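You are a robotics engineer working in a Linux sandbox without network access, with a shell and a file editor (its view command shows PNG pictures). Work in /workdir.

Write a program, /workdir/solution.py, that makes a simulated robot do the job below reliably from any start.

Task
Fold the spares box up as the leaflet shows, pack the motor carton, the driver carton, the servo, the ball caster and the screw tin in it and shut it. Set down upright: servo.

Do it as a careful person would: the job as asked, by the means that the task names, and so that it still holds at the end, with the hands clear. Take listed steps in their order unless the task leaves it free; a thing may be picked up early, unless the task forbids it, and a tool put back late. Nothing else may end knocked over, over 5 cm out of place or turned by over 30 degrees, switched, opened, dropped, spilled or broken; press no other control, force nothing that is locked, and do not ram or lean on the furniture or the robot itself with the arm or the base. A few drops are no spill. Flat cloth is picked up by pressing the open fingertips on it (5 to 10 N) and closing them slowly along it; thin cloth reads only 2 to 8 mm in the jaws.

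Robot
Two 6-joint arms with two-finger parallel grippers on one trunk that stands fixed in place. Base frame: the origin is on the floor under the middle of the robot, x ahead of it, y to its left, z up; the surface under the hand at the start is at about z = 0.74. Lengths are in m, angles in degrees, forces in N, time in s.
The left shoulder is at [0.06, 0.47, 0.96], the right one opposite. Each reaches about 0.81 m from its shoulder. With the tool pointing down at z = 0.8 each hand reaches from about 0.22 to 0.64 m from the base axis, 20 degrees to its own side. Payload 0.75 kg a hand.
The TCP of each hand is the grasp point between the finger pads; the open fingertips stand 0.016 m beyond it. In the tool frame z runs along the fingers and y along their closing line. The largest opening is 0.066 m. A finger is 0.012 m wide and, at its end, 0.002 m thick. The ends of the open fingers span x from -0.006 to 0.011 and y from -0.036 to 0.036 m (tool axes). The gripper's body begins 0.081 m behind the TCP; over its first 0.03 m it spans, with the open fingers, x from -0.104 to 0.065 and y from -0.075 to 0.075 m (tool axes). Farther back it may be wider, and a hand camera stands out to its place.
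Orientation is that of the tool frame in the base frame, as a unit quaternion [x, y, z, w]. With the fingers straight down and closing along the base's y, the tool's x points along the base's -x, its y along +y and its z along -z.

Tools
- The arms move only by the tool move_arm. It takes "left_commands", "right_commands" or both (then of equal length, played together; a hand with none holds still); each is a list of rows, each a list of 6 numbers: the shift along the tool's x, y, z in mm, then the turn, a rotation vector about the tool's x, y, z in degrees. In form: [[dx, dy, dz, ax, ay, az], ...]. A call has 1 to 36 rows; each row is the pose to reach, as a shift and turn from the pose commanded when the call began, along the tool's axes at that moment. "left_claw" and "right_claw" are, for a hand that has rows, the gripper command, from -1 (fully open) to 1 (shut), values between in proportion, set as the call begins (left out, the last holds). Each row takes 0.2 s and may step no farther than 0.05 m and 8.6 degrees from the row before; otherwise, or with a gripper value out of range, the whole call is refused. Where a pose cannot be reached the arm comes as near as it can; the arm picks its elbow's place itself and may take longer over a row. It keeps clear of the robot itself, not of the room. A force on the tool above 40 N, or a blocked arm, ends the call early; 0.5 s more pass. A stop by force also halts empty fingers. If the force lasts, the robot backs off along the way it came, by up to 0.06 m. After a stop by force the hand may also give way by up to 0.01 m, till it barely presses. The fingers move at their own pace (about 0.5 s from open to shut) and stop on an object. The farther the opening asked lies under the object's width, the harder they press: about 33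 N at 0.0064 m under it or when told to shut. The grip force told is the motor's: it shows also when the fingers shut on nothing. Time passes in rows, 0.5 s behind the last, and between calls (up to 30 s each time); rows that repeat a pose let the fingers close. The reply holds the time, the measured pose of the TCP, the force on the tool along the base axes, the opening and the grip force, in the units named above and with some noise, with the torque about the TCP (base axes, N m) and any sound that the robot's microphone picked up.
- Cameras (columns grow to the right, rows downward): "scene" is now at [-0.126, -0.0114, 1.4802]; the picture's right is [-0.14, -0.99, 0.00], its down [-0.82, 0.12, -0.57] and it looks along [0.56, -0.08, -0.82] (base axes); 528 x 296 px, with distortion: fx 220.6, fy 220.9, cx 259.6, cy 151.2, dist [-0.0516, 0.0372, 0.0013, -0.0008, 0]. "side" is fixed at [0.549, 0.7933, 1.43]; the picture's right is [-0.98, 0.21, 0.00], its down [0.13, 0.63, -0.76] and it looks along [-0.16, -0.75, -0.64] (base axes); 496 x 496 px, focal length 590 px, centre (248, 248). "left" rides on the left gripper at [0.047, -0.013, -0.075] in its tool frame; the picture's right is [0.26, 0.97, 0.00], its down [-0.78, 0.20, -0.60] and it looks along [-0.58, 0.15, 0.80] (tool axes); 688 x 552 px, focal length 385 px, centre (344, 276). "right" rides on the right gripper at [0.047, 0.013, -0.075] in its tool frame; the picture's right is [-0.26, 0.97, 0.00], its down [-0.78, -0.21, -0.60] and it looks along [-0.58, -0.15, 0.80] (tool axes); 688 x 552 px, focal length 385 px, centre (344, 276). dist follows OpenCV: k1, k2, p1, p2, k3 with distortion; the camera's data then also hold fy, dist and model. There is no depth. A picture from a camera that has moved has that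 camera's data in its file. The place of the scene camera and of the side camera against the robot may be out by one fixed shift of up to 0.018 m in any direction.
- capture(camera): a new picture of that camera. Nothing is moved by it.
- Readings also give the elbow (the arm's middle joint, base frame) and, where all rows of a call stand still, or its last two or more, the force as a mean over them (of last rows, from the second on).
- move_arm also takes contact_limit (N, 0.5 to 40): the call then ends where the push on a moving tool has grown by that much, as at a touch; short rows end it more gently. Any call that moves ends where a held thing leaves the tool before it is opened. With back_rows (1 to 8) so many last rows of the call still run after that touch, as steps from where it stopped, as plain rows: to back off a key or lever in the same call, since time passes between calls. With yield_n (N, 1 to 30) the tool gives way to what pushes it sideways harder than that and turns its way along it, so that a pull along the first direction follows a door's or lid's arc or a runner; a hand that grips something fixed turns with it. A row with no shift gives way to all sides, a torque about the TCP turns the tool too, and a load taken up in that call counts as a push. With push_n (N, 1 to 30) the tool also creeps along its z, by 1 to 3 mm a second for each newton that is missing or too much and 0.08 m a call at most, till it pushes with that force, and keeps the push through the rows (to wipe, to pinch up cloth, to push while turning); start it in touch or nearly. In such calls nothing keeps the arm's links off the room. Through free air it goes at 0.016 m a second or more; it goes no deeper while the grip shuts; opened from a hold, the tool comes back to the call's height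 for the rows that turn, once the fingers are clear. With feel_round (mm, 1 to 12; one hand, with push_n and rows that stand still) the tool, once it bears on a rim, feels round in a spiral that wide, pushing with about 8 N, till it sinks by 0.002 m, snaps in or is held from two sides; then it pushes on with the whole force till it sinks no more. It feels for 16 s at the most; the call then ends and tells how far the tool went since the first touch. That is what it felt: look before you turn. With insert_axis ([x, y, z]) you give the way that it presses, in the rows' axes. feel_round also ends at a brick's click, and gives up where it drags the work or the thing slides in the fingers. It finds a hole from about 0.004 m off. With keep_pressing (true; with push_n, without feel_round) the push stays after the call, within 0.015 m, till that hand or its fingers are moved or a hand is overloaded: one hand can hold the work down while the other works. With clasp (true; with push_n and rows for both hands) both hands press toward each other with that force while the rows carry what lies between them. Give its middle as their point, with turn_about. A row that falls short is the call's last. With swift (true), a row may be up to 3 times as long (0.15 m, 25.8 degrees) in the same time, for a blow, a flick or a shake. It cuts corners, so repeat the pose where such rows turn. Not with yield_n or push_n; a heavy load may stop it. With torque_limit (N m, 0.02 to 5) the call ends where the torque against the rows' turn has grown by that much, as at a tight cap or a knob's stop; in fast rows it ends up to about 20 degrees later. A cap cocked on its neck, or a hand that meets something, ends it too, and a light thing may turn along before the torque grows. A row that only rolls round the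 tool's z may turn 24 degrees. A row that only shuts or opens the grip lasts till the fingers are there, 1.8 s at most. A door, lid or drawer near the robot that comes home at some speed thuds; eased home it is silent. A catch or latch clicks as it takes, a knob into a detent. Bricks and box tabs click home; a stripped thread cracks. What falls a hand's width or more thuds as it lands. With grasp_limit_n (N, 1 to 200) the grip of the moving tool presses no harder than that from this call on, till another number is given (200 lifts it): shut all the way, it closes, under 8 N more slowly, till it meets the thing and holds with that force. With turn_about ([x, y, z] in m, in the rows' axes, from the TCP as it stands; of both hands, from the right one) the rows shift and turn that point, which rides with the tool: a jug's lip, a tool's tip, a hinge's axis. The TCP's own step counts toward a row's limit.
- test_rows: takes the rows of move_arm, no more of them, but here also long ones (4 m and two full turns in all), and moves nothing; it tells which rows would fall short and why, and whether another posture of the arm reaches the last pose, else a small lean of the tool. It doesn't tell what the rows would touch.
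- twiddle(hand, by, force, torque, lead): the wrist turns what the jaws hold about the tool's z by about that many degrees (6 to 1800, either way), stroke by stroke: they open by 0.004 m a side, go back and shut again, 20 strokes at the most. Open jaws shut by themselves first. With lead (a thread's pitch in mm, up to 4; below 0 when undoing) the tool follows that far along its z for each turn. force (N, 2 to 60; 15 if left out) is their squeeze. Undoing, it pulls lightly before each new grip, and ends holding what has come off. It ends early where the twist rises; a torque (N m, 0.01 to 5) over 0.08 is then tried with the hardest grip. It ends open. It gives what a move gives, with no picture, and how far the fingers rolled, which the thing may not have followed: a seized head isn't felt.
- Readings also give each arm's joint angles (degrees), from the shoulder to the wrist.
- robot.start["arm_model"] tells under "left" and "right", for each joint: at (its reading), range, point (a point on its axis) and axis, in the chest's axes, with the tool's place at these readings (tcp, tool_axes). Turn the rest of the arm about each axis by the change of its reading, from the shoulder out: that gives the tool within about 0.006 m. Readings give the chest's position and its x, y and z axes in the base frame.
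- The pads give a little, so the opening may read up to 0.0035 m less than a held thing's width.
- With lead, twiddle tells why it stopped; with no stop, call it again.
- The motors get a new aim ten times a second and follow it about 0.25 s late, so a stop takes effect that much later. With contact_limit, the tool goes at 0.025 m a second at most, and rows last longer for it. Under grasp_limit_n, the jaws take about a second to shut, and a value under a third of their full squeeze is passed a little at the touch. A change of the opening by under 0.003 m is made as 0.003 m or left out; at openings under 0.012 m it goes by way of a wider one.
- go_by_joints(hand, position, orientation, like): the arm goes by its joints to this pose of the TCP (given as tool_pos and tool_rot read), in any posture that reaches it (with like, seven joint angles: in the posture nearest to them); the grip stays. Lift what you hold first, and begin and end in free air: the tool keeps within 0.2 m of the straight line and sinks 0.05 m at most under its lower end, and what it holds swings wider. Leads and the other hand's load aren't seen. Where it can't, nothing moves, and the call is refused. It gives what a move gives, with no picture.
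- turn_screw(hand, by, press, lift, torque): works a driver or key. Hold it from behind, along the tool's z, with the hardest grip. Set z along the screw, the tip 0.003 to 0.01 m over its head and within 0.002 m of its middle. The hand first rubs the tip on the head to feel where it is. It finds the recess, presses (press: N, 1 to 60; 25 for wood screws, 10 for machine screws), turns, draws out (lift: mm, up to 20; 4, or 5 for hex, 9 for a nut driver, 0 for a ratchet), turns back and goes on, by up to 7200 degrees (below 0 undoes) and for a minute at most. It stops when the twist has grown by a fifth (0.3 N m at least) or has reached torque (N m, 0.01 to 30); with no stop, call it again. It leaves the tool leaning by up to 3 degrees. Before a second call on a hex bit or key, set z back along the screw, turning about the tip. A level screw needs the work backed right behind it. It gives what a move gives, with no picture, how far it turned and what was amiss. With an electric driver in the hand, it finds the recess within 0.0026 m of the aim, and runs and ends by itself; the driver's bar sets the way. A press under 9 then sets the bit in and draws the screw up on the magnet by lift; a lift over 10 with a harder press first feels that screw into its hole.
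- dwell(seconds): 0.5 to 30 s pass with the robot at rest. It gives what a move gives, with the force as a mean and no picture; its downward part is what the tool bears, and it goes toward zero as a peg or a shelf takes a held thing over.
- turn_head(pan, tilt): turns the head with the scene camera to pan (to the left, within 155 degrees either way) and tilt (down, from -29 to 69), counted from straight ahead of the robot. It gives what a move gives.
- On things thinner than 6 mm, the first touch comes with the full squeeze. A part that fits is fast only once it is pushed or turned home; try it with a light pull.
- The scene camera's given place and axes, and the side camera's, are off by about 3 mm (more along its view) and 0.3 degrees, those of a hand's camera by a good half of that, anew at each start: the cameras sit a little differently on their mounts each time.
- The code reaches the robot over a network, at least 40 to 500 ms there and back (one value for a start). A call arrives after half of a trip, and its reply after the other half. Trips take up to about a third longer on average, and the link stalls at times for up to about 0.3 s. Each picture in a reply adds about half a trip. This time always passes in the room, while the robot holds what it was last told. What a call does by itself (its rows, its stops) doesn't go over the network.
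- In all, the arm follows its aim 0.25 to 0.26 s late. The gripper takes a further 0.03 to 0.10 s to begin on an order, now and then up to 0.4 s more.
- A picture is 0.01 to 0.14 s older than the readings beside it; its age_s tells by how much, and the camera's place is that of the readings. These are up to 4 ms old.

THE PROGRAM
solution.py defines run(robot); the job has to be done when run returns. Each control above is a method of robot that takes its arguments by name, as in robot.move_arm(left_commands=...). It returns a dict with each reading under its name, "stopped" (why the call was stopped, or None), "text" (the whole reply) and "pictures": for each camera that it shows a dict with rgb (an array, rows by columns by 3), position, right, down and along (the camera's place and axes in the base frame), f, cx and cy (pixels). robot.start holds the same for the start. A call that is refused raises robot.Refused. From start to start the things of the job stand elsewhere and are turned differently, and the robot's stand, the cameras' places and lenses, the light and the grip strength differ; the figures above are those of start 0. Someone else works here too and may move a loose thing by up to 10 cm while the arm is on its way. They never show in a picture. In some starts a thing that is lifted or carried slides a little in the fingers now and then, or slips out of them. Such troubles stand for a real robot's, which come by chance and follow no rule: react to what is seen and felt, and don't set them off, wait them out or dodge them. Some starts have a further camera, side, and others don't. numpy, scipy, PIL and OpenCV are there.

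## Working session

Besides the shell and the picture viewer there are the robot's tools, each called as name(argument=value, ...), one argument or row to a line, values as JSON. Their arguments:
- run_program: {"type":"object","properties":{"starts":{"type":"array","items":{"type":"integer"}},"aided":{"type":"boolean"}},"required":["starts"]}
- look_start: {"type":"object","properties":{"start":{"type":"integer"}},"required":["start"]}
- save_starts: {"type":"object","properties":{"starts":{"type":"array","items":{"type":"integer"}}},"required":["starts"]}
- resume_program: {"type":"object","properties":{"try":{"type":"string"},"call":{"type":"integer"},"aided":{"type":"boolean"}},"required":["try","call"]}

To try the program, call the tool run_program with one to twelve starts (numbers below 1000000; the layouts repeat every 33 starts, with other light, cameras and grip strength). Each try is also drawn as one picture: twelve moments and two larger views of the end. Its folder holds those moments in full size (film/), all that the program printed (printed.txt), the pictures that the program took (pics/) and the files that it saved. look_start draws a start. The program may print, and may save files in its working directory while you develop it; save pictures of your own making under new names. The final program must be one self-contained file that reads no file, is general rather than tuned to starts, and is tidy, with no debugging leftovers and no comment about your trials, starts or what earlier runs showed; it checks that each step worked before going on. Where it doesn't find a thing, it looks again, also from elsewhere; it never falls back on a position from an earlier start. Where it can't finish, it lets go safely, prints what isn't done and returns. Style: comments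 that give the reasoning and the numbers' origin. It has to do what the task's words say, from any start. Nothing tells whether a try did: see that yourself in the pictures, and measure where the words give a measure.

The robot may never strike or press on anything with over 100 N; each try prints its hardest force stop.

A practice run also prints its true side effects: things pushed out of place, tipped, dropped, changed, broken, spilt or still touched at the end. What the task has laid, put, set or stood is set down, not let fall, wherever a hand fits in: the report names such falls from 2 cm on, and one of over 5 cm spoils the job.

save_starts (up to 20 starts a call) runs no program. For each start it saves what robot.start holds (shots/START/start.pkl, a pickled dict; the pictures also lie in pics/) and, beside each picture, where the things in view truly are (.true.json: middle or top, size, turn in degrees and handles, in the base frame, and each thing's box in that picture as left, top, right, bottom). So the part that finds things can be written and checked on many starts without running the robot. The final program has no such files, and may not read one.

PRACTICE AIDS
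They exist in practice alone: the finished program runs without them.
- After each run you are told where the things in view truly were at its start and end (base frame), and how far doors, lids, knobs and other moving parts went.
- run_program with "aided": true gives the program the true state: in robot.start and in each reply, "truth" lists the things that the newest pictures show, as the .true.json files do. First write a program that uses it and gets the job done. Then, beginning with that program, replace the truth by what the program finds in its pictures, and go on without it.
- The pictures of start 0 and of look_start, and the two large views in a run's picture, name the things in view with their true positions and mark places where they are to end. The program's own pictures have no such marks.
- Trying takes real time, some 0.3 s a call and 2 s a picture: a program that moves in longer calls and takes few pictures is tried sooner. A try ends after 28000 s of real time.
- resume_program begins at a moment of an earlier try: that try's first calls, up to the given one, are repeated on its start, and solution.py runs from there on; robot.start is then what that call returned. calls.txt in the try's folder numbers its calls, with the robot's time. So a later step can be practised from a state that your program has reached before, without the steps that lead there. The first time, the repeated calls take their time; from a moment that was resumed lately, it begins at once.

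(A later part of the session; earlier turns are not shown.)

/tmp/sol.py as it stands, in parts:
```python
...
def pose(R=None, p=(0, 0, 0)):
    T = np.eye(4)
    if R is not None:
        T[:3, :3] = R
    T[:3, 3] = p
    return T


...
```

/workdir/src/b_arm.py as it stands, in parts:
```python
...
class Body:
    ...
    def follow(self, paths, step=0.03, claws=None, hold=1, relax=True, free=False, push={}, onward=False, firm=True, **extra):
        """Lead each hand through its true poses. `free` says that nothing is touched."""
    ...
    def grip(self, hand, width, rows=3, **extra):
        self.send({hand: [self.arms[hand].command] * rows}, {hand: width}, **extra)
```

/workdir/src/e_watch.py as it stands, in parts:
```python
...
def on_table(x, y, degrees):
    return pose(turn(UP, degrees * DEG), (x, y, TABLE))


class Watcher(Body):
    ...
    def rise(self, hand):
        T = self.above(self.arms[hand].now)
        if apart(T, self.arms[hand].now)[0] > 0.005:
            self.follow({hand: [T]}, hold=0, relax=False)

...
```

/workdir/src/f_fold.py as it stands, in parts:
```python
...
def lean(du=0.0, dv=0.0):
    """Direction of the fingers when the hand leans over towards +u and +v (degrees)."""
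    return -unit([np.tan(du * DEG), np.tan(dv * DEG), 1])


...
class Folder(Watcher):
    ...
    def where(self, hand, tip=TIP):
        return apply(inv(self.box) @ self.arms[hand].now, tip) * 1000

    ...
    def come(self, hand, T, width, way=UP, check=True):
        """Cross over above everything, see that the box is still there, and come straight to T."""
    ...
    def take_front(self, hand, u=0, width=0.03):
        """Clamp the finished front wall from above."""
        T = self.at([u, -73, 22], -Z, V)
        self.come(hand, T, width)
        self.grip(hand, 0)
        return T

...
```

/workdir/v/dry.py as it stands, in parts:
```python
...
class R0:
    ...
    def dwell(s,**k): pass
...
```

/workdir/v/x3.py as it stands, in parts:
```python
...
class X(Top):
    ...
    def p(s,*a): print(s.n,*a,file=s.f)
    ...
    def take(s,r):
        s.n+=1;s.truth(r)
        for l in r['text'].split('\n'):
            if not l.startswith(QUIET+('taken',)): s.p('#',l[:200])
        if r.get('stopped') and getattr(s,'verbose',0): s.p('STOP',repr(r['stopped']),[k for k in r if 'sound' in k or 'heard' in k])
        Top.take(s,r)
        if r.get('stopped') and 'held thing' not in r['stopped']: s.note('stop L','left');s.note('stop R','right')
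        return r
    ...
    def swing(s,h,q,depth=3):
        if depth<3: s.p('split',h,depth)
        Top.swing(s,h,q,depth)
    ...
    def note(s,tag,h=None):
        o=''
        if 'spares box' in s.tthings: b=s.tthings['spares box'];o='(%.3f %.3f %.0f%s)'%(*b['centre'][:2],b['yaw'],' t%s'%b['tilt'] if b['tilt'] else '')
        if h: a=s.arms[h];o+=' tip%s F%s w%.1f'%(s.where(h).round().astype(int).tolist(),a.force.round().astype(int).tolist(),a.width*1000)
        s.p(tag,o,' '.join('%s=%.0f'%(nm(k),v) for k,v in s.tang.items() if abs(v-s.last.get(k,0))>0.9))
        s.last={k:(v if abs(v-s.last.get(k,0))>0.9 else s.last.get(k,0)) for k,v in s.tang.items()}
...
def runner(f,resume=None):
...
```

```bash
cd /workdir; ls; ls v | tr '\n' ' '; grep -l "seat" runs/05[5-9]*/log.txt | head -20; grep -rn "def seat_rim" --include=*.py . | head; grep -h -A2 "seat" runs/058_start10[0-3]/log.txt | cut -c1-160 | head -30
```

```text
pics
runs
shots
solution.py
src
start0
v
__pycache__ a.png avg.npy avg.py b.png brief.sh build.py cal.pkl cal.py cal2.py cal3.py cal4.py cal5.py cal6.py chk.py col.py crop.py dev.py dry.py e.py ed.py err15.pkl err_048_start20.pkl err_048_start25.pkl err_048_start30.pkl exp.py fing.py flat.py g.py h_job_old.txt harness.py kin.py last.sh lay.py m.py show.py show_avg.py side.py stiff.py t_cal.py t_cal2.py t_cal3.py t_conf.py t_conf2.py t_design.py t_dry.py t_edge.py t_edge2.py t_find.py t_find2.py t_find3.py t_front.py t_gr.py t_ground.py t_hand.py t_in.py t_items0.py t_items1.py t_items2.py t_items3.py t_leaf.py t_lock.py t_look.py t_mark.py t_mount.py t_p2.py t_p3.py t_plain.py t_plan.py t_plan2.py t_pose.py t_slot.py t_tip.py t_views.py tile.py x2.py x3.py 
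```

```bash
cd /workdir; grep -n -i "seat\|rim" v/h_job_old.txt | head; grep -h -B1 -A3 "click" runs/058_start10[0-3]/log.txt | cut -c1-170 | head -40; grep -h -B3 -A12 "click" runs/055*/log.txt | cut -c1-170 | head -50
```

```text
98:            self.saw(("front", 90, 12, 94), ("rim", 90, 0, 98), ("inner", 90, 0, 110))
100:                self.angles.update(front=90, rim=90, inner=90)
217:        yield self.fold_front, {"front": (0, 94), "rim": (0, 98), "inner": (0, 110)}
415 squeezed (0.393 0.085 1 t1) tip[-20, -68, 18] F[-8, -9, -5] w14.8 back=1 inner=92 rim=77 fS=88
420 # heard: click, click
420 slid (0.392 0.083 -1 t1) tip[-22, -74, 21] F[-10, -13, 9] w9.4 back=-1 front=90 inner=100 rim=80
425   press [-0.  0. -4.] [ 0. -2. -3.] (0.392 0.085 0 t1) tip[0, -73, 47] F[6, 8, 14] w65.6 inner=99
426   press [ 0.  1. -4.] [ 0. -2. -0.] (0.392 0.085 0) tip[0, -73, 47] F[-1, -6, 6] w66.0 nFE=91 front=91
--
437 slid (0.391 0.078 -1) tip[-24, -78, 7] F[0, 2, 6] w9.5 inner=105 nS=90
442 # heard: click, click
442 slid (0.392 0.079 -1) tip[-22, -77, 9] F[5, 9, 11] w9.5 inner=100 rim=81 nS=89
448   press [ 0.  0. -5.] [ 0. -2. -2.] (0.392 0.079 -1) tip[0, -73, 48] F[-3, -3, 12] w65.8 inner=98
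449   press [ 0.  1. -5.] [ 0. -1.  1.] (0.392 0.079 -1) tip[0, -72, 48] F[12, 16, 3] w65.8 nFE=91 front=90 fFE=91
--
448 squeezed (0.387 0.082 -1) tip[-22, -72, 10] F[-14, -16, -3] w8.3 fS=88 nS=89 front=90 rim=70 inner=110
453 # heard: click, click
453 slid (0.386 0.081 -2) tip[-24, -74, 10] F[3, 10, 7] w9.8 rim=81 inner=100
458   press [ 0.  1. -5.] [-0. -2. -2.] (0.386 0.081 -2) tip[0, -73, 48] F[0, -1, 11] w65.7 inner=99
459   press [ 1.  2. -6.] [-0. -1.  1.] (0.386 0.081 -2) tip[0, -72, 48] F[1, 0, 7] w65.5 
--
439 squeezed (0.396 0.084 2 t1) tip[-17, -71, 14] F[8, 12, -3] w8.3 nS=88 front=90 rim=72 inner=108 fS=88
444 # heard: click, click
444 slid (0.394 0.084 1) tip[-19, -72, 27] F[5, 8, 10] w9.7 rim=83 inner=97
450   press [-0. -0. -4.] [-2. -0. -3.] (0.394 0.084 2) tip[-2, -71, 47] F[-7, -11, 11] w65.3 
451   press [ 0. -0. -4.] [-1.  0.  0.] (0.394 0.084 2) tip[-1, -71, 47] F[-11, -13, 11] w65.2 nFE=90
389 lim3 f89.9 r71.5 i108.6 w9.0 [-20. -73.  23.] [ 7. 11.  1.] 5.3
390 # heard: click, click
391 slide8 f89.5 r81.6 i98.9 w9.4 [-21. -76.  11.] [-7. -9.  7.] 3.0
393 slide14 f89.5 r82.1 i98.3 w9.3 [-22. -79.   2.] [ 8. 11. 15.] 3.3
395 slide18 f89.5 r82.1 i98.2 w9.1 [-22. -79.   2.] [ -8. -10.  22.] 2.6
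397 open f89.4 r81.6 i97.4 w25.8 [-20. -80.   2.] [10. 13.  3.] 0.0
402 press8 f90.6 r85.2 i93.8 w0.0 [-23. -72.  47.] [ 5. 10. 18.] 20.3
404 press14 f90.6 r89.3 i89.8 w0.0 [-22. -72.  46.] [ 2.  6. 21.] 20.5
406 press20 f90.6 r89.8 i89.3 w0.0 [-22. -71.  46.] [-15. -19.  22.] 20.2
408 up f89.3 r89.9 i89.2 w0.0 [-22. -73.  53.] [ 0. -1. -7.] 20.8
408 END t27
```

```bash
cd /workdir; grep -n "MARK" runs/063_start139/log.txt | tail -4; awk '$1>=600' runs/063_start139/log.txt | grep -v "press\|bare\|find .* 0.[01]\|in box.*True" | cut -c1-140 | head -120
```

```text
122:590 MARK 7 crease the lid's far wing t1009
126:616 MARK 8 crease the lid's flap t1068
355:1126 MARK 9 pack the five things t1610
380:1178 MARK 10 shut the lid t1696
604 flap clamp (0.377 0.062 -6) tip[1, 248, 126] F[-1, -1, 0] w1.8 back=33 lid=-0 flap=10 fW=87
605 flap over (0.377 0.062 -6 t1) tip[0, 213, 124] F[0, 0, -1] w1.8 lid=2 flap=105
616 look err(0.1 -1.2 -0.1) rim=82/79 inner=97/100 back=33/35 (0.379 0.058 -6)
616 MARK 8 crease the lid's flap t1068
632 look err(-0.8 -2.1 -0.2) rim=82/79 inner=97/100 back=33/35 (0.360 -0.002 -0)
643 inspect screw tin 0.83 (0.358 0.003 0) back=35 lid=-1 flap=62 inner=100
647 before screw tin 0.83 1.4 (0.358 0.003 0) 
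649 got (0.358 0.003 0) tip[-2, -143, 7] F[-1, -2, 0] w40.7 
650 over (0.358 0.003 0) tip[-46, 35, 63] F[-12, -22, 0] w40.7 
652 put (0.358 0.003 0) tip[-47, 39, 9] F[0, 2, -2] w40.7 
665 inspect ball caster 0.85 (0.358 0.003 0) 
669 before ball caster 0.83 0.0 (0.358 0.003 0) 
672 got (0.358 0.003 0) tip[-66, -155, 7] F[-1, -2, -1] w23.8 
673 # stopped in row 9 (right hand): the held thing left the tool; the commanded pose is now the measured one
673 UPSET stopped in row 9 (right hand): the held thing left the tool; the commanded pose is now the measured one (0.358 0.003 0) 
676 things screw[-48,36,13] ball [-35,-90,13] t92 motor[224,-126,15] drive[152,-137,9] servo[71,-159,15]
677 look err(-1.2 -3.0 -0.2) rim=82/79 inner=97/100 back=33/35 (0.359 -0.003 -0)
681 look err(-0.5 -2.5 -0.2) rim=82/79 inner=97/100 back=33/35 (0.360 -0.003 -0)
692 inspect ball caster 0.16 (0.358 0.003 0) 
695 inspect ball caster 0.14 (0.358 0.003 0) 
698 inspect ball caster 0.15 (0.358 0.003 0) 
701 inspect ball caster 0.12 (0.358 0.003 0) 
707 inspect ball caster 0.27 (0.358 0.003 0) 
710 inspect ball caster 0.37 (0.358 0.003 0) 
713 inspect ball caster 0.47 (0.358 0.003 0) 
719 inspect ball caster 0.44 (0.358 0.003 0) 
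722 inspect ball caster 0.32 (0.358 0.003 0) 
725 inspect ball caster 0.47 (0.358 0.003 0) 
731 inspect ball caster 0.05 (0.358 0.003 0) 
734 inspect ball caster 0.03 (0.358 0.003 0) 
740 inspect ball caster 0.11 (0.358 0.003 0) 
743 inspect ball caster 0.44 (0.358 0.003 0) 
746 inspect ball caster 0.36 (0.358 0.003 0) 
747 in box ball caster 0.44 False [-107.  -64.] (0.358 0.003 0) 
751 before ball caster 0.41 18.3 (0.358 0.003 0) 
754 got (0.357 0.006 2) tip[70, -64, 10] F[-2, -3, -1] w8.6 inner=101
754 UPSET the ball caster is not between the fingers (0.357 0.006 2) 
758 things screw[-48,35,13] ball [-37,-92,13] t92 motor[220,-137,15] drive[148,-145,9] servo[66,-164,15]
759 look err(-1.3 -2.4 -0.2) rim=82/79 inner=97/100 back=33/35 (0.358 0.000 2)
763 look err(-1.0 -1.7 -0.2) rim=82/79 inner=97/100 back=33/36 (0.358 0.001 2)
774 inspect ball caster 0.25 (0.357 0.006 2) 
777 inspect ball caster 0.14 (0.357 0.006 2) 
780 inspect ball caster 0.24 (0.357 0.006 2) 
783 inspect ball caster 0.13 (0.357 0.006 2) 
789 inspect ball caster 0.36 (0.357 0.006 2) 
792 inspect ball caster 0.47 (0.357 0.006 2) 
795 inspect ball caster 0.27 (0.357 0.006 2) 
801 inspect ball caster 0.44 (0.357 0.006 2) 
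804 inspect ball caster 0.35 (0.357 0.006 2) 
807 inspect ball caster 0.47 (0.357 0.006 2) 
813 inspect ball caster 0.06 (0.357 0.006 2) 
816 inspect ball caster 0.03 (0.357 0.006 2) 
822 inspect ball caster 0.11 (0.357 0.006 2) 
825 inspect ball caster 0.47 (0.357 0.006 2) 
828 inspect ball caster 0.20 (0.357 0.006 2) 
829 in box ball caster 0.43 False [-106.  -70.] (0.357 0.006 2) 
839 inspect ball caster 0.17 (0.357 0.006 2) 
842 inspect ball caster 0.25 (0.357 0.006 2) 
845 inspect ball caster 0.11 (0.357 0.006 2) 
851 inspect ball caster 0.26 (0.357 0.006 2) 
854 inspect ball caster 0.44 (0.357 0.006 2) 
857 inspect ball caster 0.34 (0.357 0.006 2) 
863 inspect ball caster 0.43 (0.357 0.006 2) 
866 inspect ball caster 0.48 (0.357 0.006 2) 
869 inspect ball caster 0.32 (0.357 0.006 2) 
875 inspect ball caster 0.05 (0.357 0.006 2) 
881 inspect ball caster 0.16 (0.357 0.006 2) 
884 inspect ball caster 0.47 (0.357 0.006 2) 
887 inspect ball caster 0.20 (0.357 0.006 2) 
891 inspect motor carton 0.79 (0.357 0.006 2) 
895 before motor carton 0.71 1.0 (0.357 0.006 2) 
899 got (0.357 0.006 2) tip[223, -131, 12] F[-7, -3, 0] w29.5 
900 over (0.357 0.006 2) tip[51, 14, 64] F[-14, -16, 1] w29.5 
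903 put (0.357 0.007 2) tip[54, 15, 14] F[0, 2, 1] w29.5 
916 inspect ball caster 0.18 (0.357 0.007 2) 
919 inspect ball caster 0.25 (0.357 0.007 2) 
922 inspect ball caster 0.06 (0.357 0.007 2) 
928 inspect ball caster 0.36 (0.357 0.007 2) 
931 inspect ball caster 0.46 (0.357 0.007 2) 
934 inspect ball caster 0.30 (0.357 0.007 2) 
940 inspect ball caster 0.46 (0.357 0.007 2) 
943 inspect ball caster 0.44 (0.357 0.007 2) 
946 inspect ball caster 0.33 (0.357 0.007 2) 
952 inspect ball caster 0.04 (0.357 0.007 2) 
955 inspect ball caster 0.39 (0.357 0.007 2) 
961 inspect ball caster 0.14 (0.357 0.007 2) 
964 inspect ball caster 0.48 (0.357 0.007 2) 
967 inspect ball caster 0.14 (0.357 0.007 2) 
971 inspect driver carton 0.83 (0.357 0.007 2) 
975 before driver carton 0.83 0.0 (0.357 0.007 2) 
979 got (0.357 0.007 2) tip[151, -141, 11] F[-4, -4, 0] w41.0 
980 over (0.357 0.007 2) tip[-48, -17, 64] F[10, 17, -4] w41.0 
983 put (0.357 0.007 2) tip[-45, -18, 13] F[-3, -6, -1] w41.0 
996 inspect ball caster 0.17 (0.357 0.007 2) 
999 inspect ball caster 0.25 (0.357 0.007 2) 
1002 inspect ball caster 0.05 (0.357 0.007 2) 
1008 inspect ball caster 0.33 (0.357 0.007 2) 
1011 inspect ball caster 0.26 (0.357 0.007 2) 
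1014 inspect ball caster 0.45 (0.357 0.007 2) 
1020 inspect ball caster 0.44 (0.357 0.007 2) 
1023 inspect ball caster 0.48 (0.357 0.007 2) 
1026 inspect ball caster 0.33 (0.357 0.007 2) 
1032 inspect ball caster 0.03 (0.357 0.007 2) 
1035 inspect ball caster 0.05 (0.357 0.007 2) 
1041 inspect ball caster 0.12 (0.357 0.007 2) 
1044 inspect ball caster 0.45 (0.357 0.007 2) 
1047 inspect ball caster 0.14 (0.357 0.007 2) 
1051 inspect servo 0.66 (0.357 0.007 2) 
1055 before servo 0.81 1.0 (0.357 0.007 2) 
1057 got (0.357 0.007 2) tip[68, -161, 8] F[-4, -3, 0] w19.1 
1058 over (0.357 0.007 2) tip[7, -19, 64] F[-12, -19, 0] w19.1 
1060 put (0.357 0.007 2) tip[7, -17, 10] F[-7, -10, -2] w19.1 
1073 inspect ball caster 0.17 (0.357 0.007 2) 
1076 inspect ball caster 0.15 (0.357 0.007 2) 
1079 inspect ball caster 0.06 (0.357 0.007 2) 
1085 inspect ball caster 0.34 (0.357 0.007 2) 
1088 inspect ball caster 0.27 (0.357 0.007 2) 
1091 inspect ball caster 0.45 (0.357 0.007 2) 
1097 inspect ball caster 0.42 (0.357 0.007 2) 
1100 inspect ball caster 0.32 (0.357 0.007 2) 
```

```bash
cd /workdir; for d in runs/05[89]_* runs/06[23]_*; do awk -v d=${d:5} '/ before /{b=$3" "$4} / got /{g=$0; sub(/.*tip/,"",g); n=$1} /UPSET.*(held thing|slipped)/{u=$0; sub(/ \(right.*/,"",u); w=1; next} w&&/things/{split(b,a," "); k=substr(a[1],1,4); m=$0; i=index(m,k); print d, b, g, "|", u, "|", substr(m,i,28); w=0}' $d/log.txt; done | cut -c1-200; echo; for d in runs/05[89]_* runs/06[23]_*; do grep -c " got " $d/log.txt; done | tr '\n' ' '
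```

```text
059_start112 motor carton [267, -95, 5] F[-7, -4, -1] w29.4  | 687 UPSET stopped in row 7 | motor[214,-76,15] drive[170,
059_start122 screw tin [6, -225, 6] F[0, 0, 0] w40.7  | 105 UPSET stopped in row 5 | screw[-8,-222,10] ball [21,-
059_start122 screw tin [-9, -144, 7] F[-1, -1, -1] w40.7  | 712 UPSET stopped in row 11 | screw[-38,-29,13] ball [-77,
062_start128 driver carton [-221, -365, 9] F[-1, -1, 0] w41.1  | 169 UPSET stopped in row 7 | drive[-165,-370,9] servo[6,-
063_start138 servo 0.85 [-151, -225, 7] F[-2, -2, -1] w19.2  | 142 UPSET stopped in row 9 | servo[-128,-255,15]
063_start139 screw tin [-46, -239, 6] F[6, 7, -1] w40.7  | 147 UPSET stopped in row 5 | screw[-14,-281,10] ball [-75
063_start139 ball caster [-66, -155, 7] F[-1, -2, -1] w23.8  | 673 UPSET stopped in row 9 | ball [-35,-90,13] t92 motor[

6 7 6 8 5 1 8 9 10 7 10 7 2 8 6 5 5 0 3 18 5 9 6 7 5 5 8 7 6 13 6 11 1 9 5 4 8 6 1 6 7 10 7 9 9 2 5 10 
```

```bash
cd /workdir; sed -n '515,522p' runs/063_start134/calls.txt | cut -c1-120; head -3 runs/063_start134/calls.txt | cut -c1-150
cat >> v/x3.py <<'E'

def resync(e,box=None,**angles):
    """after resuming at a call that is not a mark (hands in free air)"""
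    e.take(e.robot.start)
    for h in HANDS: e.swing(h,e.arms[h].q)
    if box is not None: e.box=on_table(*box)
    e.angles.update(angles)
E
cat > solution.py <<'E'
import sys; sys.path.insert(0,'/workdir/v')
from x3 import *
def job(e):
    resync(e,(0.390,0.078,0),front=90,rim=70,inner=108)
    e.note('start')
    hand='right'
    def on(z): return e.at([0,-72,z],-Z,-U)
    e.come(hand,on(58),OPEN,check=False)
    for f in (4,8,12,16,20,25):
        e.follow({hand:[on(48)]},step=0.004,push={hand:-UP*f},onward=True)
        e.note('press %d'%f,hand)
    e.follow({hand:[on(70)]},step=0.01)
    e.note('up',hand)
    e.take(e.robot.dwell(seconds=20));e.note('later',hand)
    e.take_front('right');e.note('clamped',hand);e.grip(hand,0.03);e.note('open',hand)
    e.rise(hand)
    e.come(hand,on(58),OPEN,check=False)
    for f in (8,14,20):
        e.follow({hand:[on(48)]},step=0.004,push={hand:-UP*f},onward=True)
        e.note('press %d'%f,hand)
    e.follow({hand:[on(70)]},step=0.01)
    e.note('up',hand)
    e.take(e.robot.dwell(seconds=20));e.note('later',hand)
run=runner(job,resume=('063_start134',419))
E
```

```text
515 955.6 s go_by_joints
516 957.1 s move_arm
517 957.2 s capture
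518 957.5 s capture
519 962.4 s go_by_joints
520 962.5 s capture
521 964.5 s move_arm
522 964.6 s capture
1 1.2 s move_arm
2 3.3 s go_by_joints
3 4.5 s move_arm
```

resume_program(
  try="063_start134",
  call=518,
  aided=true,
)

```text
start 134: the program ran to its end; ended at 970 s after 10 calls; force stops 1, the hardest at 40 N; side effects: none; picture: runs/064_start134/film.png
truly, at the start (base frame, m): spares box middle [0.472, 0.051, 0.741], turned 7.0 degrees; motor carton middle [0.592, -0.204, 0.755], turned 101.0 degrees; spares box inside top [0.471, 0.053, 0.743], turned 7.0 degrees; driver carton middle [0.698, -0.168, 0.749], turned -162.0 degrees; servo middle [0.515, -0.178, 0.755], turned -170.0 degrees; ball caster middle [0.365, -0.178, 0.751], turned -113.0 degrees; screw tin middle [0.309, -0.072, 0.75], turned -150.0 degrees; spares box left back ear middle [0.346, 0.135, 0.741], turned to 0.0 degrees (shut 90.0, open 0.0); spares box left side middle [0.358, 0.037, 0.741], turned to 0.0 degrees (shut 90.0, open 0.0); spares box back wall middle [0.459, 0.15, 0.741], turned to -0.0 degrees (shut 90.0, open 0.0); spares box left lid wing middle [0.344, 0.233, 0.741], turned to 0.0 degrees (shut 90.0, open 0.0); orange lead middle [0.455, -0.327, 0.743]; red lead middle [0.455, -0.282, 0.743]; yellow lead middle [0.455, -0.372, 0.743]; orange plug middle [0.331, -0.325, 0.746], turned -90.0 degrees; yellow plug middle [0.331, -0.37, 0.746], turned -90.0 degrees
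truly, at the end (base frame, m): spares box middle [0.391, 0.084, 0.742], turned 0.0 degrees; motor carton middle [0.592, -0.204, 0.755], turned 101.0 degrees; spares box inside top [0.391, 0.086, 0.743], turned 0.0 degrees; driver carton middle [0.698, -0.168, 0.749], turned -162.0 degrees; servo middle [0.515, -0.178, 0.755], turned -170.0 degrees; ball caster middle [0.365, -0.178, 0.751], turned -113.0 degrees; screw tin middle [0.29, -0.147, 0.75], turned -144.0 degrees; spares box wall top middle [0.392, 0.01, 0.788], turned to 70.4 degrees (shut 90.0, open 0.0); spares box inner wall middle [0.392, 0.015, 0.767], turned to 106.8 degrees (shut 90.0, open 0.0); spares box front wall middle [0.392, 0.007, 0.764], turned to 89.6 degrees (shut 90.0, open 0.0); spares box right front ear middle [0.455, 0.011, 0.765], turned to 89.6 degrees (shut 90.0, open 0.0); spares box left front ear middle [0.328, 0.01, 0.765], turned to 89.6 degrees (shut 90.0, open 0.0); spares box right side middle [0.484, 0.084, 0.764], turned to 88.3 degrees (shut 90.0, open 0.0); spares box left side middle [0.299, 0.084, 0.764], turned to 88.3 degrees (shut 90.0, open 0.0); spares box left back ear middle [0.324, 0.159, 0.765], turned to 84.3 degrees (shut 90.0, open 0.0); spares box right back ear middle [0.458, 0.162, 0.765], turned to 80.6 degrees (shut 90.0, open 0.0)
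truly, parts that move: spares box left back ear turns from 90 (shut) to 0 (open) degrees: 0 at the start, 0 to 141.9 on the way, 84.3 at the end; spares box left side turns from 90 (shut) to 0 (open) degrees: 0 at the start, -0.1 to 130.1 on the way, 88.3 at the end; spares box back wall turns from 90 (shut) to 0 (open) degrees: -0 at the start, -1.4 to 3.5 on the way, -0.1 at the end; spares box left lid wing turns from 90 (shut) to 0 (open) degrees: 0 at the start, 0 to 1.4 on the way, 1.4 at the end; spares box lid flap turns from 90 (shut) to 0 (open) degrees: 0 at the start, 0 to 0 on the way, 0 at the end; spares box lid turns from 90 (shut) to 0 (open) degrees: 0 at the start, -0.6 to 0.5 on the way, 0.1 at the end; spares box right back ear turns from 90 (shut) to 0 (open) degrees: 0 at the start, 0 to 142.6 on the way, 80.6 at the end; spares box right lid wing turns from 90 (shut) to 0 (open) degrees: 0 at the start, 0 to 0.4 on the way, 0.3 at the end
```

```bash
cd /workdir; cut -c1-200 runs/064_start134/log.txt
```

```text
422 start (0.391 0.084 0) nBE=84 nS=78 nW=1 nFE=80
425 press 4 (0.391 0.084 0) tip[0, -72, 49] F[12, 17, 16] w65.6 nS=88 fS=88 nFE=90 front=90 rim=70 inner=107 fFE=90
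426 press 8 (0.391 0.084 0) tip[0, -72, 49] F[11, 17, 20] w65.6 
427 press 12 (0.391 0.084 0) tip[0, -72, 49] F[11, 17, 22] w65.6 
428 press 16 (0.391 0.084 0 t1) tip[0, -72, 49] F[-12, -15, 16] w65.6 
429 press 20 (0.391 0.084 0 t1) tip[0, -73, 49] F[-11, -17, 20] w65.6 
430 # stopped in row 2 (right hand): the force on the tool passed its limit at 40 N (the readings are from after the stop); the commanded pose is now the measured one
430 stop L (0.391 0.084 0) tip[-41, 237, 254] F[2, -1, 3] w65.9 
430 stop R (0.391 0.084 0) tip[0, -72, 51] F[-14, -20, -1] w65.9 
File "/workdir/src/b_arm.py", line 258, in follow | File "/workdir/src/b_arm.py", line 248, in send dev.Upset: stopped in row 2 (right hand): the force on the tool passed its limit at 40 N (the readin
430 END t9 cpu1
```

```bash
cd /workdir; cat >> v/x3.py <<'E'
def fine(e,tag,h='right'):
    a=e.arms[h];b=e.tthings['spares box'];T=inv(e.box)@a.now
    e.p(tag,'f%.1f r%.1f i%.1f'%tuple(e.tang[k] for k in ('front','rim','inner')),'w%.1f'%(a.width*1000),e.where(h).round(1),a.force.round(),'lean%.1f'%(np.arctan2(-T[1,2],-T[2,2])/DEG),'g%.0f'%e.reply[h+'_grip_force'],'(%.3f %.3f %.0f t%s)'%(*b['centre'][:2],b['yaw'],b['tilt']))
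E
cat > solution.py <<'E'
import sys; sys.path.insert(0,'/workdir/v')
from x3 import *
def job(e):
    resync(e,(0.390,0.081,0),front=90,rim=70,inner=108)
    hand='right'
    def at(z,a=0): return e.at([-20,-73,z],lean(0,a),V)
    e.come(hand,at(12),0.03,check=False)
    e.grip(hand,0);fine(e,'squeezed')
    for a in (3,6,9,12,15,18,21):
        e.follow({hand:[at(12,a)]},step=0.004,push={hand:-UP*5},onward=True,hold=2)
        fine(e,'roll %d'%a)
    e.follow({hand:[at(12,0)]},step=0.004,push={hand:-UP*5},onward=True,hold=2);fine(e,'back')
    e.grip(hand,0.03);fine(e,'open')
run=runner(job,resume=('063_start134',419))
E
```

```text
(no output)
```

resume_program(
  try="063_start134",
  call=518,
  aided=true,
)

```text
start 134: the program ran to its end; ended at 968 s after 8 calls; force stops 1, the hardest at 40 N; side effects: spares front is still touched; spares inner is still touched; picture: runs/065_start134/film.png
truly, at the start (base frame, m): spares box middle [0.472, 0.051, 0.741], turned 7.0 degrees; motor carton middle [0.592, -0.204, 0.755], turned 101.0 degrees; spares box inside top [0.471, 0.053, 0.743], turned 7.0 degrees; driver carton middle [0.698, -0.168, 0.749], turned -162.0 degrees; servo middle [0.515, -0.178, 0.755], turned -170.0 degrees; ball caster middle [0.365, -0.178, 0.751], turned -113.0 degrees; screw tin middle [0.309, -0.072, 0.75], turned -150.0 degrees; spares box left back ear middle [0.346, 0.135, 0.741], turned to 0.0 degrees (shut 90.0, open 0.0); spares box left side middle [0.358, 0.037, 0.741], turned to 0.0 degrees (shut 90.0, open 0.0); spares box back wall middle [0.459, 0.15, 0.741], turned to -0.0 degrees (shut 90.0, open 0.0); spares box left lid wing middle [0.344, 0.233, 0.741], turned to 0.0 degrees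 (shut 90.0, open 0.0); orange lead middle [0.455, -0.327, 0.743]; red lead middle [0.455, -0.282, 0.743]; yellow lead middle [0.455, -0.372, 0.743]; orange plug middle [0.331, -0.325, 0.746], turned -90.0 degrees; yellow plug middle [0.331, -0.37, 0.746], turned -90.0 degrees
truly, at the end (base frame, m): spares box middle [0.392, 0.087, 0.745], turned 0.0 degrees; motor carton middle [0.592, -0.204, 0.755], turned 101.0 degrees; spares box inside top [0.392, 0.088, 0.747], turned 0.0 degrees; driver carton middle [0.698, -0.168, 0.749], turned -162.0 degrees; servo middle [0.515, -0.178, 0.755], turned -170.0 degrees; ball caster middle [0.365, -0.178, 0.751], turned -113.0 degrees; screw tin middle [0.29, -0.147, 0.75], turned -144.0 degrees; spares box inner wall middle [0.392, 0.018, 0.773], turned to 101.9 degrees (shut 90.0, open 0.0); spares box front wall middle [0.392, 0.011, 0.772], turned to 90.5 degrees (shut 90.0, open 0.0); spares box wall top middle [0.392, 0.016, 0.794], turned to 78.6 degrees (shut 90.0, open 0.0); spares box left front ear middle [0.328, 0.015, 0.772], turned to 90.0 degrees (shut 90.0, open 0.0); spares box right front ear middle [0.455, 0.015, 0.772], turned to 90.0 degrees (shut 90.0, open 0.0); spares box left side middle [0.3, 0.088, 0.768], turned to 88.7 degrees (shut 90.0, open 0.0); spares box right side middle [0.484, 0.088, 0.768], turned to 88.7 degrees (shut 90.0, open 0.0); spares box left back ear middle [0.325, 0.163, 0.764], turned to 84.2 degrees (shut 90.0, open 0.0); spares box right back ear middle [0.459, 0.165, 0.764], turned to 80.6 degrees (shut 90.0, open 0.0)
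truly, parts that move: spares box left back ear turns from 90 (shut) to 0 (open) degrees: 0 at the start, 0 to 84.3 on the way, 84.2 at the end; spares box left side turns from 90 (shut) to 0 (open) degrees: 0 at the start, 0 to 88.7 on the way, 88.7 at the end; spares box back wall turns from 90 (shut) to 0 (open) degrees: -0 at the start, -0.1 to 3 on the way, 3 at the end; spares box left lid wing turns from 90 (shut) to 0 (open) degrees: 0 at the start, 0 to 1.4 on the way, 1.4 at the end; spares box lid turns from 90 (shut) to 0 (open) degrees: 0.1 at the start, 0.1 to 0.1 on the way, 0.1 at the end; spares box lid flap turns from 90 (shut) to 0 (open) degrees: 0 at the start, 0 to 0 on the way, 0 at the end; spares box right lid wing turns from 90 (shut) to 0 (open) degrees: 0.3 at the start, 0.3 to 0.3 on the way, 0.3 at the end; spares box wall top turns from 90 (shut) to 0 (open) degrees: 69.9 at the start, 69.9 to 78.6 on the way, 78.6 at the end
```

```bash
cd /workdir; cut -c1-200 $(ls -d runs/* | tail -1)/log.txt
```

```text
425 squeezed f-0.0 r71.4 i108.8 w8.3 [-19.8 -72.5  12.1] [3. 6. 0.] lean-0.1 g21 (0.392 0.087 0 t0)
426 roll 3 f-0.0 r74.7 i105.7 w8.6 [-18.9 -74.   11.6] [-12. -20.   6.] lean3.1 g21 (0.392 0.085 0 t0)
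427 roll 6 f-0.0 r77.2 i103.2 w9.1 [-19.  -73.9  11.3] [-13. -22.   8.] lean6.1 g21 (0.393 0.085 0 t0)
428 # stopped in row 3 (right hand): the force on the tool passed its limit at 40 N (the readings are from after the stop); the commanded pose is now the measured one
428 stop L (0.392 0.087 0 t3) tip[-41, 234, 254] F[1, 0, 0] w65.9 nBE=84 nS=89 back=3 nW=1 fS=89 nFE=90 rim=78 inner=102 fFE=90
428 stop R (0.392 0.087 0 t3) tip[-19, -71, 19] F[-13, -22, 7] w9.0 
File "/workdir/src/b_arm.py", line 258, in follow | File "/workdir/src/b_arm.py", line 248, in send dev.Upset: stopped in row 3 (right hand): the force on the tool passed its limit at 40 N (the readin
428 END t9 cpu1
```

```bash
cd /workdir; cat > solution.py <<'E'
import sys; sys.path.insert(0,'/workdir/v')
from x3 import *
def job(e):
    resync(e,(0.390,0.081,0),front=90,rim=70,inner=108)
    hand='right'
    def at(z,a=0): return e.at([-20,-73,z],lean(0,a),V)
    e.come(hand,at(12),0.03,check=False)
    e.grip(hand,0);fine(e,'squeezed')
    for a in (6,9,12,15,18,21):
        e.follow({hand:[at(12,a)]},step=0.004,push={hand:-UP*3},firm=False,onward=True,hold=1)
        fine(e,'roll %d'%a)
    e.follow({hand:[at(12,0)]},step=0.004,onward=True,hold=2);fine(e,'back')
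    e.grip(hand,0.03);fine(e,'open')
    e.rise(hand)
    def on(z): return e.at([0,-72,z],-Z,-U)
    e.come(hand,on(58),OPEN,check=False)
    for f in (4,8,12):
        e.follow({hand:[on(48)]},step=0.004,push={hand:-UP*f},onward=True)
        fine(e,'press %d'%f)
    e.follow({hand:[on(70)]},step=0.01)
    fine(e,'up')
    e.take(e.robot.dwell(seconds=20));fine(e,'later')
run=runner(job,resume=('063_start134',419))
E
```

```text
(no output)
```

resume_program(
  try="063_start134",
  call=518,
  aided=true,
)

```text
start 134: the program ran to its end; ended at 967 s after 7 calls; force stops 1, the hardest at 40 N; side effects: spares front is still touched; spares inner is still touched; picture: runs/066_start134/film.png
truly, at the start (base frame, m): spares box middle [0.472, 0.051, 0.741], turned 7.0 degrees; motor carton middle [0.592, -0.204, 0.755], turned 101.0 degrees; spares box inside top [0.471, 0.053, 0.743], turned 7.0 degrees; driver carton middle [0.698, -0.168, 0.749], turned -162.0 degrees; servo middle [0.515, -0.178, 0.755], turned -170.0 degrees; ball caster middle [0.365, -0.178, 0.751], turned -113.0 degrees; screw tin middle [0.309, -0.072, 0.75], turned -150.0 degrees; spares box left back ear middle [0.346, 0.135, 0.741], turned to 0.0 degrees (shut 90.0, open 0.0); spares box left side middle [0.358, 0.037, 0.741], turned to 0.0 degrees (shut 90.0, open 0.0); spares box back wall middle [0.459, 0.15, 0.741], turned to -0.0 degrees (shut 90.0, open 0.0); spares box left lid wing middle [0.344, 0.233, 0.741], turned to 0.0 degrees (shut 90.0, open 0.0); orange lead middle [0.455, -0.327, 0.743]; red lead middle [0.455, -0.282, 0.743]; yellow lead middle [0.455, -0.372, 0.743]; orange plug middle [0.331, -0.325, 0.746], turned -90.0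 degrees; yellow plug middle [0.331, -0.37, 0.746], turned -90.0 degrees
truly, at the end (base frame, m): spares box middle [0.392, 0.087, 0.746], turned 0.0 degrees; motor carton middle [0.592, -0.204, 0.755], turned 101.0 degrees; spares box inside top [0.392, 0.088, 0.747], turned 0.0 degrees; driver carton middle [0.698, -0.168, 0.749], turned -162.0 degrees; servo middle [0.515, -0.178, 0.755], turned -170.0 degrees; ball caster middle [0.365, -0.178, 0.751], turned -113.0 degrees; screw tin middle [0.29, -0.147, 0.75], turned -144.0 degrees; spares box inner wall middle [0.392, 0.018, 0.774], turned to 103.1 degrees (shut 90.0, open 0.0); spares box front wall middle [0.392, 0.012, 0.773], turned to 90.5 degrees (shut 90.0, open 0.0); spares box wall top middle [0.392, 0.017, 0.796], turned to 77.3 degrees (shut 90.0, open 0.0); spares box left front ear middle [0.328, 0.015, 0.773], turned to 90.0 degrees (shut 90.0, open 0.0); spares box right front ear middle [0.455, 0.015, 0.773], turned to 90.0 degrees (shut 90.0, open 0.0); spares box left side middle [0.3, 0.088, 0.769], turned to 88.6 degrees (shut 90.0, open 0.0); spares box right side middle [0.484, 0.088, 0.769], turned to 88.6 degrees (shut 90.0, open 0.0); spares box left back ear middle [0.326, 0.164, 0.765], turned to 84.2 degrees (shut 90.0, open 0.0); spares box right back ear middle [0.459, 0.165, 0.764], turned to 80.6 degrees (shut 90.0, open 0.0)
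truly, parts that move: spares box left back ear turns from 90 (shut) to 0 (open) degrees: 0 at the start, 0 to 84.3 on the way, 84.2 at the end; spares box left side turns from 90 (shut) to 0 (open) degrees: 0 at the start, 0 to 88.6 on the way, 88.6 at the end; spares box back wall turns from 90 (shut) to 0 (open) degrees: -0 at the start, -0.2 to 3.4 on the way, 3.4 at the end; spares box left lid wing turns from 90 (shut) to 0 (open) degrees: 0 at the start, 0 to 1.4 on the way, 1.4 at the end; spares box lid turns from 90 (shut) to 0 (open) degrees: 0.1 at the start, 0.1 to 0.1 on the way, 0.1 at the end; spares box lid flap turns from 90 (shut) to 0 (open) degrees: 0 at the start, 0 to 0 on the way, 0 at the end; spares box right lid wing turns from 90 (shut) to 0 (open) degrees: 0.3 at the start, 0.3 to 0.3 on the way, 0.3 at the end; spares box wall top turns from 90 (shut) to 0 (open) degrees: 69.9 at the start, 69.9 to 77.3 on the way, 77.3 at the end
```

```bash
cd /workdir; cut -c1-200 $(ls -d runs/* | tail -1)/log.txt
```

```text
425 squeezed f-0.0 r71.2 i108.9 w8.3 [-19.3 -72.9  11.5] [ 3.  5. -0.] lean0.1 g21 (0.391 0.087 0 t0)
426 roll 6 f-0.0 r75.4 i104.9 w9.0 [-19.4 -73.8  11.3] [-14. -24.   5.] lean5.8 g21 (0.392 0.085 0 t0)
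427 # stopped in row 2 (right hand): the force on the tool passed its limit at 40 N (the readings are from after the stop); the commanded pose is now the measured one
427 stop L (0.392 0.087 0 t3) tip[-41, 234, 254] F[2, -1, 2] w65.9 nBE=84 nS=89 back=3 nW=1 fS=89 nFE=90 rim=77 inner=103 fFE=90
427 stop R (0.392 0.087 0 t3) tip[-19, -71, 20] F[12, 19, 1] w8.8 
File "/workdir/src/b_arm.py", line 258, in follow | File "/workdir/src/b_arm.py", line 248, in send dev.Upset: stopped in row 2 (right hand): the force on the tool passed its limit at 40 N (the readin
427 END t7 cpu0
```

```bash
cd /workdir; cat > solution.py <<'E'
import sys; sys.path.insert(0,'/workdir/v')
from x3 import *
def job(e):
    resync(e,(0.390,0.081,0),front=90,rim=70,inner=108)
    hand='right'
    def at(z,a=0): return e.at([-20,-73-3.5*a,z],lean(0,a),V)
    e.come(hand,at(8),0.03,check=False)
    e.grip(hand,0);fine(e,'squeezed')
    for a in (6,9,12,15,18,21,24):
        e.follow({hand:[at(8,a)]},step=0.004,push={hand:-UP*4},firm=False,onward=True,hold=1)
        fine(e,'roll %d'%a)
    e.box=e.box@pose(None,(0,-0.0035*24,0))
    e.follow({hand:[at(8,0)]},step=0.004,onward=True,hold=2,claws={hand:0.024});fine(e,'back')
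    e.grip(hand,0.03);fine(e,'open')
    e.rise(hand)
    def on(z): return e.at([0,-72,z],-Z,-U)
    e.come(hand,on(58),OPEN,check=False)
    for f in (4,8,12):
        e.follow({hand:[on(48)]},step=0.004,push={hand:-UP*f},onward=True)
        fine(e,'press %d'%f)
    e.follow({hand:[on(70)]},step=0.01)
    fine(e,'up')
    e.take(e.robot.dwell(seconds=20));fine(e,'later')
run=runner(job,resume=('063_start134',419))
E
```

```text
(no output)
```

resume_program(
  try="063_start134",
  call=518,
  aided=true,
)

```text
start 134: the program ran to its end; ended at 1010 s after 22 calls; force stops 0; side effects: none; picture: runs/067_start134/film.png
truly, at the start (base frame, m): spares box middle [0.472, 0.051, 0.741], turned 7.0 degrees; motor carton middle [0.592, -0.204, 0.755], turned 101.0 degrees; spares box inside top [0.471, 0.053, 0.743], turned 7.0 degrees; driver carton middle [0.698, -0.168, 0.749], turned -162.0 degrees; servo middle [0.515, -0.178, 0.755], turned -170.0 degrees; ball caster middle [0.365, -0.178, 0.751], turned -113.0 degrees; screw tin middle [0.309, -0.072, 0.75], turned -150.0 degrees; spares box left back ear middle [0.346, 0.135, 0.741], turned to 0.0 degrees (shut 90.0, open 0.0); spares box left side middle [0.358, 0.037, 0.741], turned to 0.0 degrees (shut 90.0, open 0.0); spares box back wall middle [0.459, 0.15, 0.741], turned to -0.0 degrees (shut 90.0, open 0.0); spares box left lid wing middle [0.344, 0.233, 0.741], turned to 0.0 degrees (shut 90.0, open 0.0); orange lead middle [0.455, -0.327, 0.743]; red lead middle [0.455, -0.282, 0.743]; yellow lead middle [0.455, -0.372, 0.743]; orange plug middle [0.331, -0.325, 0.746], turned -90.0 degrees; yellow plug middle [0.331, -0.37, 0.746], turned -90.0 degrees
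truly, at the end (base frame, m): spares box middle [0.391, 0.009, 0.742], turned 1.0 degrees; motor carton middle [0.592, -0.204, 0.755], turned 101.0 degrees; spares box inside top [0.391, 0.011, 0.743], turned 1.0 degrees; driver carton middle [0.698, -0.168, 0.749], turned -162.0 degrees; servo middle [0.515, -0.178, 0.755], turned -170.0 degrees; ball caster middle [0.365, -0.178, 0.751], turned -113.0 degrees; screw tin middle [0.29, -0.147, 0.75], turned -144.0 degrees; spares box wall top middle [0.391, -0.064, 0.787], turned to 79.8 degrees (shut 90.0, open 0.0); spares box inner wall middle [0.391, -0.061, 0.766], turned to 99.1 degrees (shut 90.0, open 0.0); spares box front wall middle [0.391, -0.068, 0.764], turned to 89.4 degrees (shut 90.0, open 0.0); spares box right front ear middle [0.455, -0.064, 0.765], turned to 89.6 degrees (shut 90.0, open 0.0); spares box left front ear middle [0.328, -0.065, 0.765], turned to 89.6 degrees (shut 90.0, open 0.0); spares box right side middle [0.483, 0.01, 0.764], turned to 88.8 degrees (shut 90.0, open 0.0); spares box left side middle [0.299, 0.008, 0.764], turned to 88.8 degrees (shut 90.0, open 0.0); spares box left back ear middle [0.323, 0.084, 0.764], turned to 84.2 degrees (shut 90.0, open 0.0); spares box right back ear middle [0.457, 0.087, 0.764], turned to 80.6 degrees (shut 90.0, open 0.0)
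truly, parts that move: spares box left back ear turns from 90 (shut) to 0 (open) degrees: 0 at the start, 0 to 84.3 on the way, 84.2 at the end; spares box left side turns from 90 (shut) to 0 (open) degrees: 0 at the start, 0 to 88.8 on the way, 88.8 at the end; spares box back wall turns from 90 (shut) to 0 (open) degrees: -0 at the start, -0.2 to 2.2 on the way, -0 at the end; spares box left lid wing turns from 90 (shut) to 0 (open) degrees: 0 at the start, 0 to 1.4 on the way, 1.4 at the end; spares box lid turns from 90 (shut) to 0 (open) degrees: 0.1 at the start, 0.1 to 0.1 on the way, 0.1 at the end; spares box lid flap turns from 90 (shut) to 0 (open) degrees: 0 at the start, 0 to 0 on the way, 0 at the end; spares box right lid wing turns from 90 (shut) to 0 (open) degrees: 0.3 at the start, 0.3 to 0.3 on the way, 0.3 at the end; spares box wall top turns from 90 (shut) to 0 (open) degrees: 69.9 at the start, 69.9 to 80 on the way, 79.8 at the end
```

```bash
cd /workdir; cut -c1-200 $(ls -d runs/* | tail -1)/log.txt
```

```text
425 squeezed f-0.0 r71.4 i108.8 w8.3 [-19.6 -72.3   7.9] [11. 17. -0.] lean-0.3 g20 (0.391 0.087 0 t0)
426 roll 6 f-0.0 r77.1 i103.3 w9.0 [-20.9 -92.3   7.5] [-3. -6.  7.] lean6.1 g21 (0.390 0.067 0 t0)
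427 roll 9 f-0.0 r78.8 i101.7 w9.4 [ -20.1 -100.9    8.8] [-5. -5.  6.] lean8.2 g21 (0.391 0.059 1 t1)
428 # heard: click, click
428 roll 12 f-0.0 r79.4 i101.1 w10.2 [ -21.1 -108.8   11. ] [-12. -16.   7.] lean10.7 g21 (0.390 0.051 0 t1)
429 roll 15 f-0.0 r79.6 i100.9 w11.8 [ -20.1 -117.9   12.2] [-13. -17.   8.] lean13.6 g21 (0.391 0.043 1 t2)
430 roll 18 f-0.0 r79.8 i100.7 w13.6 [ -19.8 -127.1   12.2] [2. 8. 8.] lean16.2 g21 (0.391 0.034 1 t2)
431 roll 21 f-0.0 r80.0 i100.5 w16.5 [ -21.1 -140.9   10.1] [-14. -17.   7.] lean19.6 g21 (0.390 0.022 1 t1)
432 roll 24 f-0.0 r80.0 i100.5 w19.0 [ -22.5 -153.6    8.8] [2. 5. 9.] lean23.1 g22 (0.389 0.011 0 t1)
433 back f-0.0 r79.6 i99.3 w24.2 [-21.4 -73.9   6.8] [-5. -5. -2.] lean-0.1 g0 (0.389 0.008 1 t0)
434 open f-0.0 r79.6 i99.3 w30.1 [-20.4 -73.5   8.3] [-7. -8. -2.] lean-0.0 g0 (0.389 0.008 1 t0)
438 press 4 f-0.0 r79.7 i99.3 w65.4 [ -1.4 -73.   47.4] [ 6.  8. 16.] lean0.3 g0 (0.389 0.008 1 t0)
439 press 8 f-0.0 r79.8 i99.2 w65.4 [ -0.7 -72.4  47.5] [-12. -14.  12.] lean0.1 g0 (0.390 0.009 1 t0)
440 press 12 f-0.0 r79.8 i99.2 w65.4 [ -0.6 -71.9  47.4] [ -8. -10.  17.] lean0.1 g0 (0.391 0.009 1 t0)
441 up f-0.0 r79.8 i99.1 w65.9 [  0.6 -72.3  69.6] [ 8. 10.  0.] lean0.0 g0 (0.391 0.009 1 t0)
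442 later f-0.0 r79.8 i99.1 w65.9 [  0.4 -72.6  69.9] [ 5.  5. -1.] lean-0.1 g0 (0.391 0.009 1 t0)
442 END t37 cpu1
```

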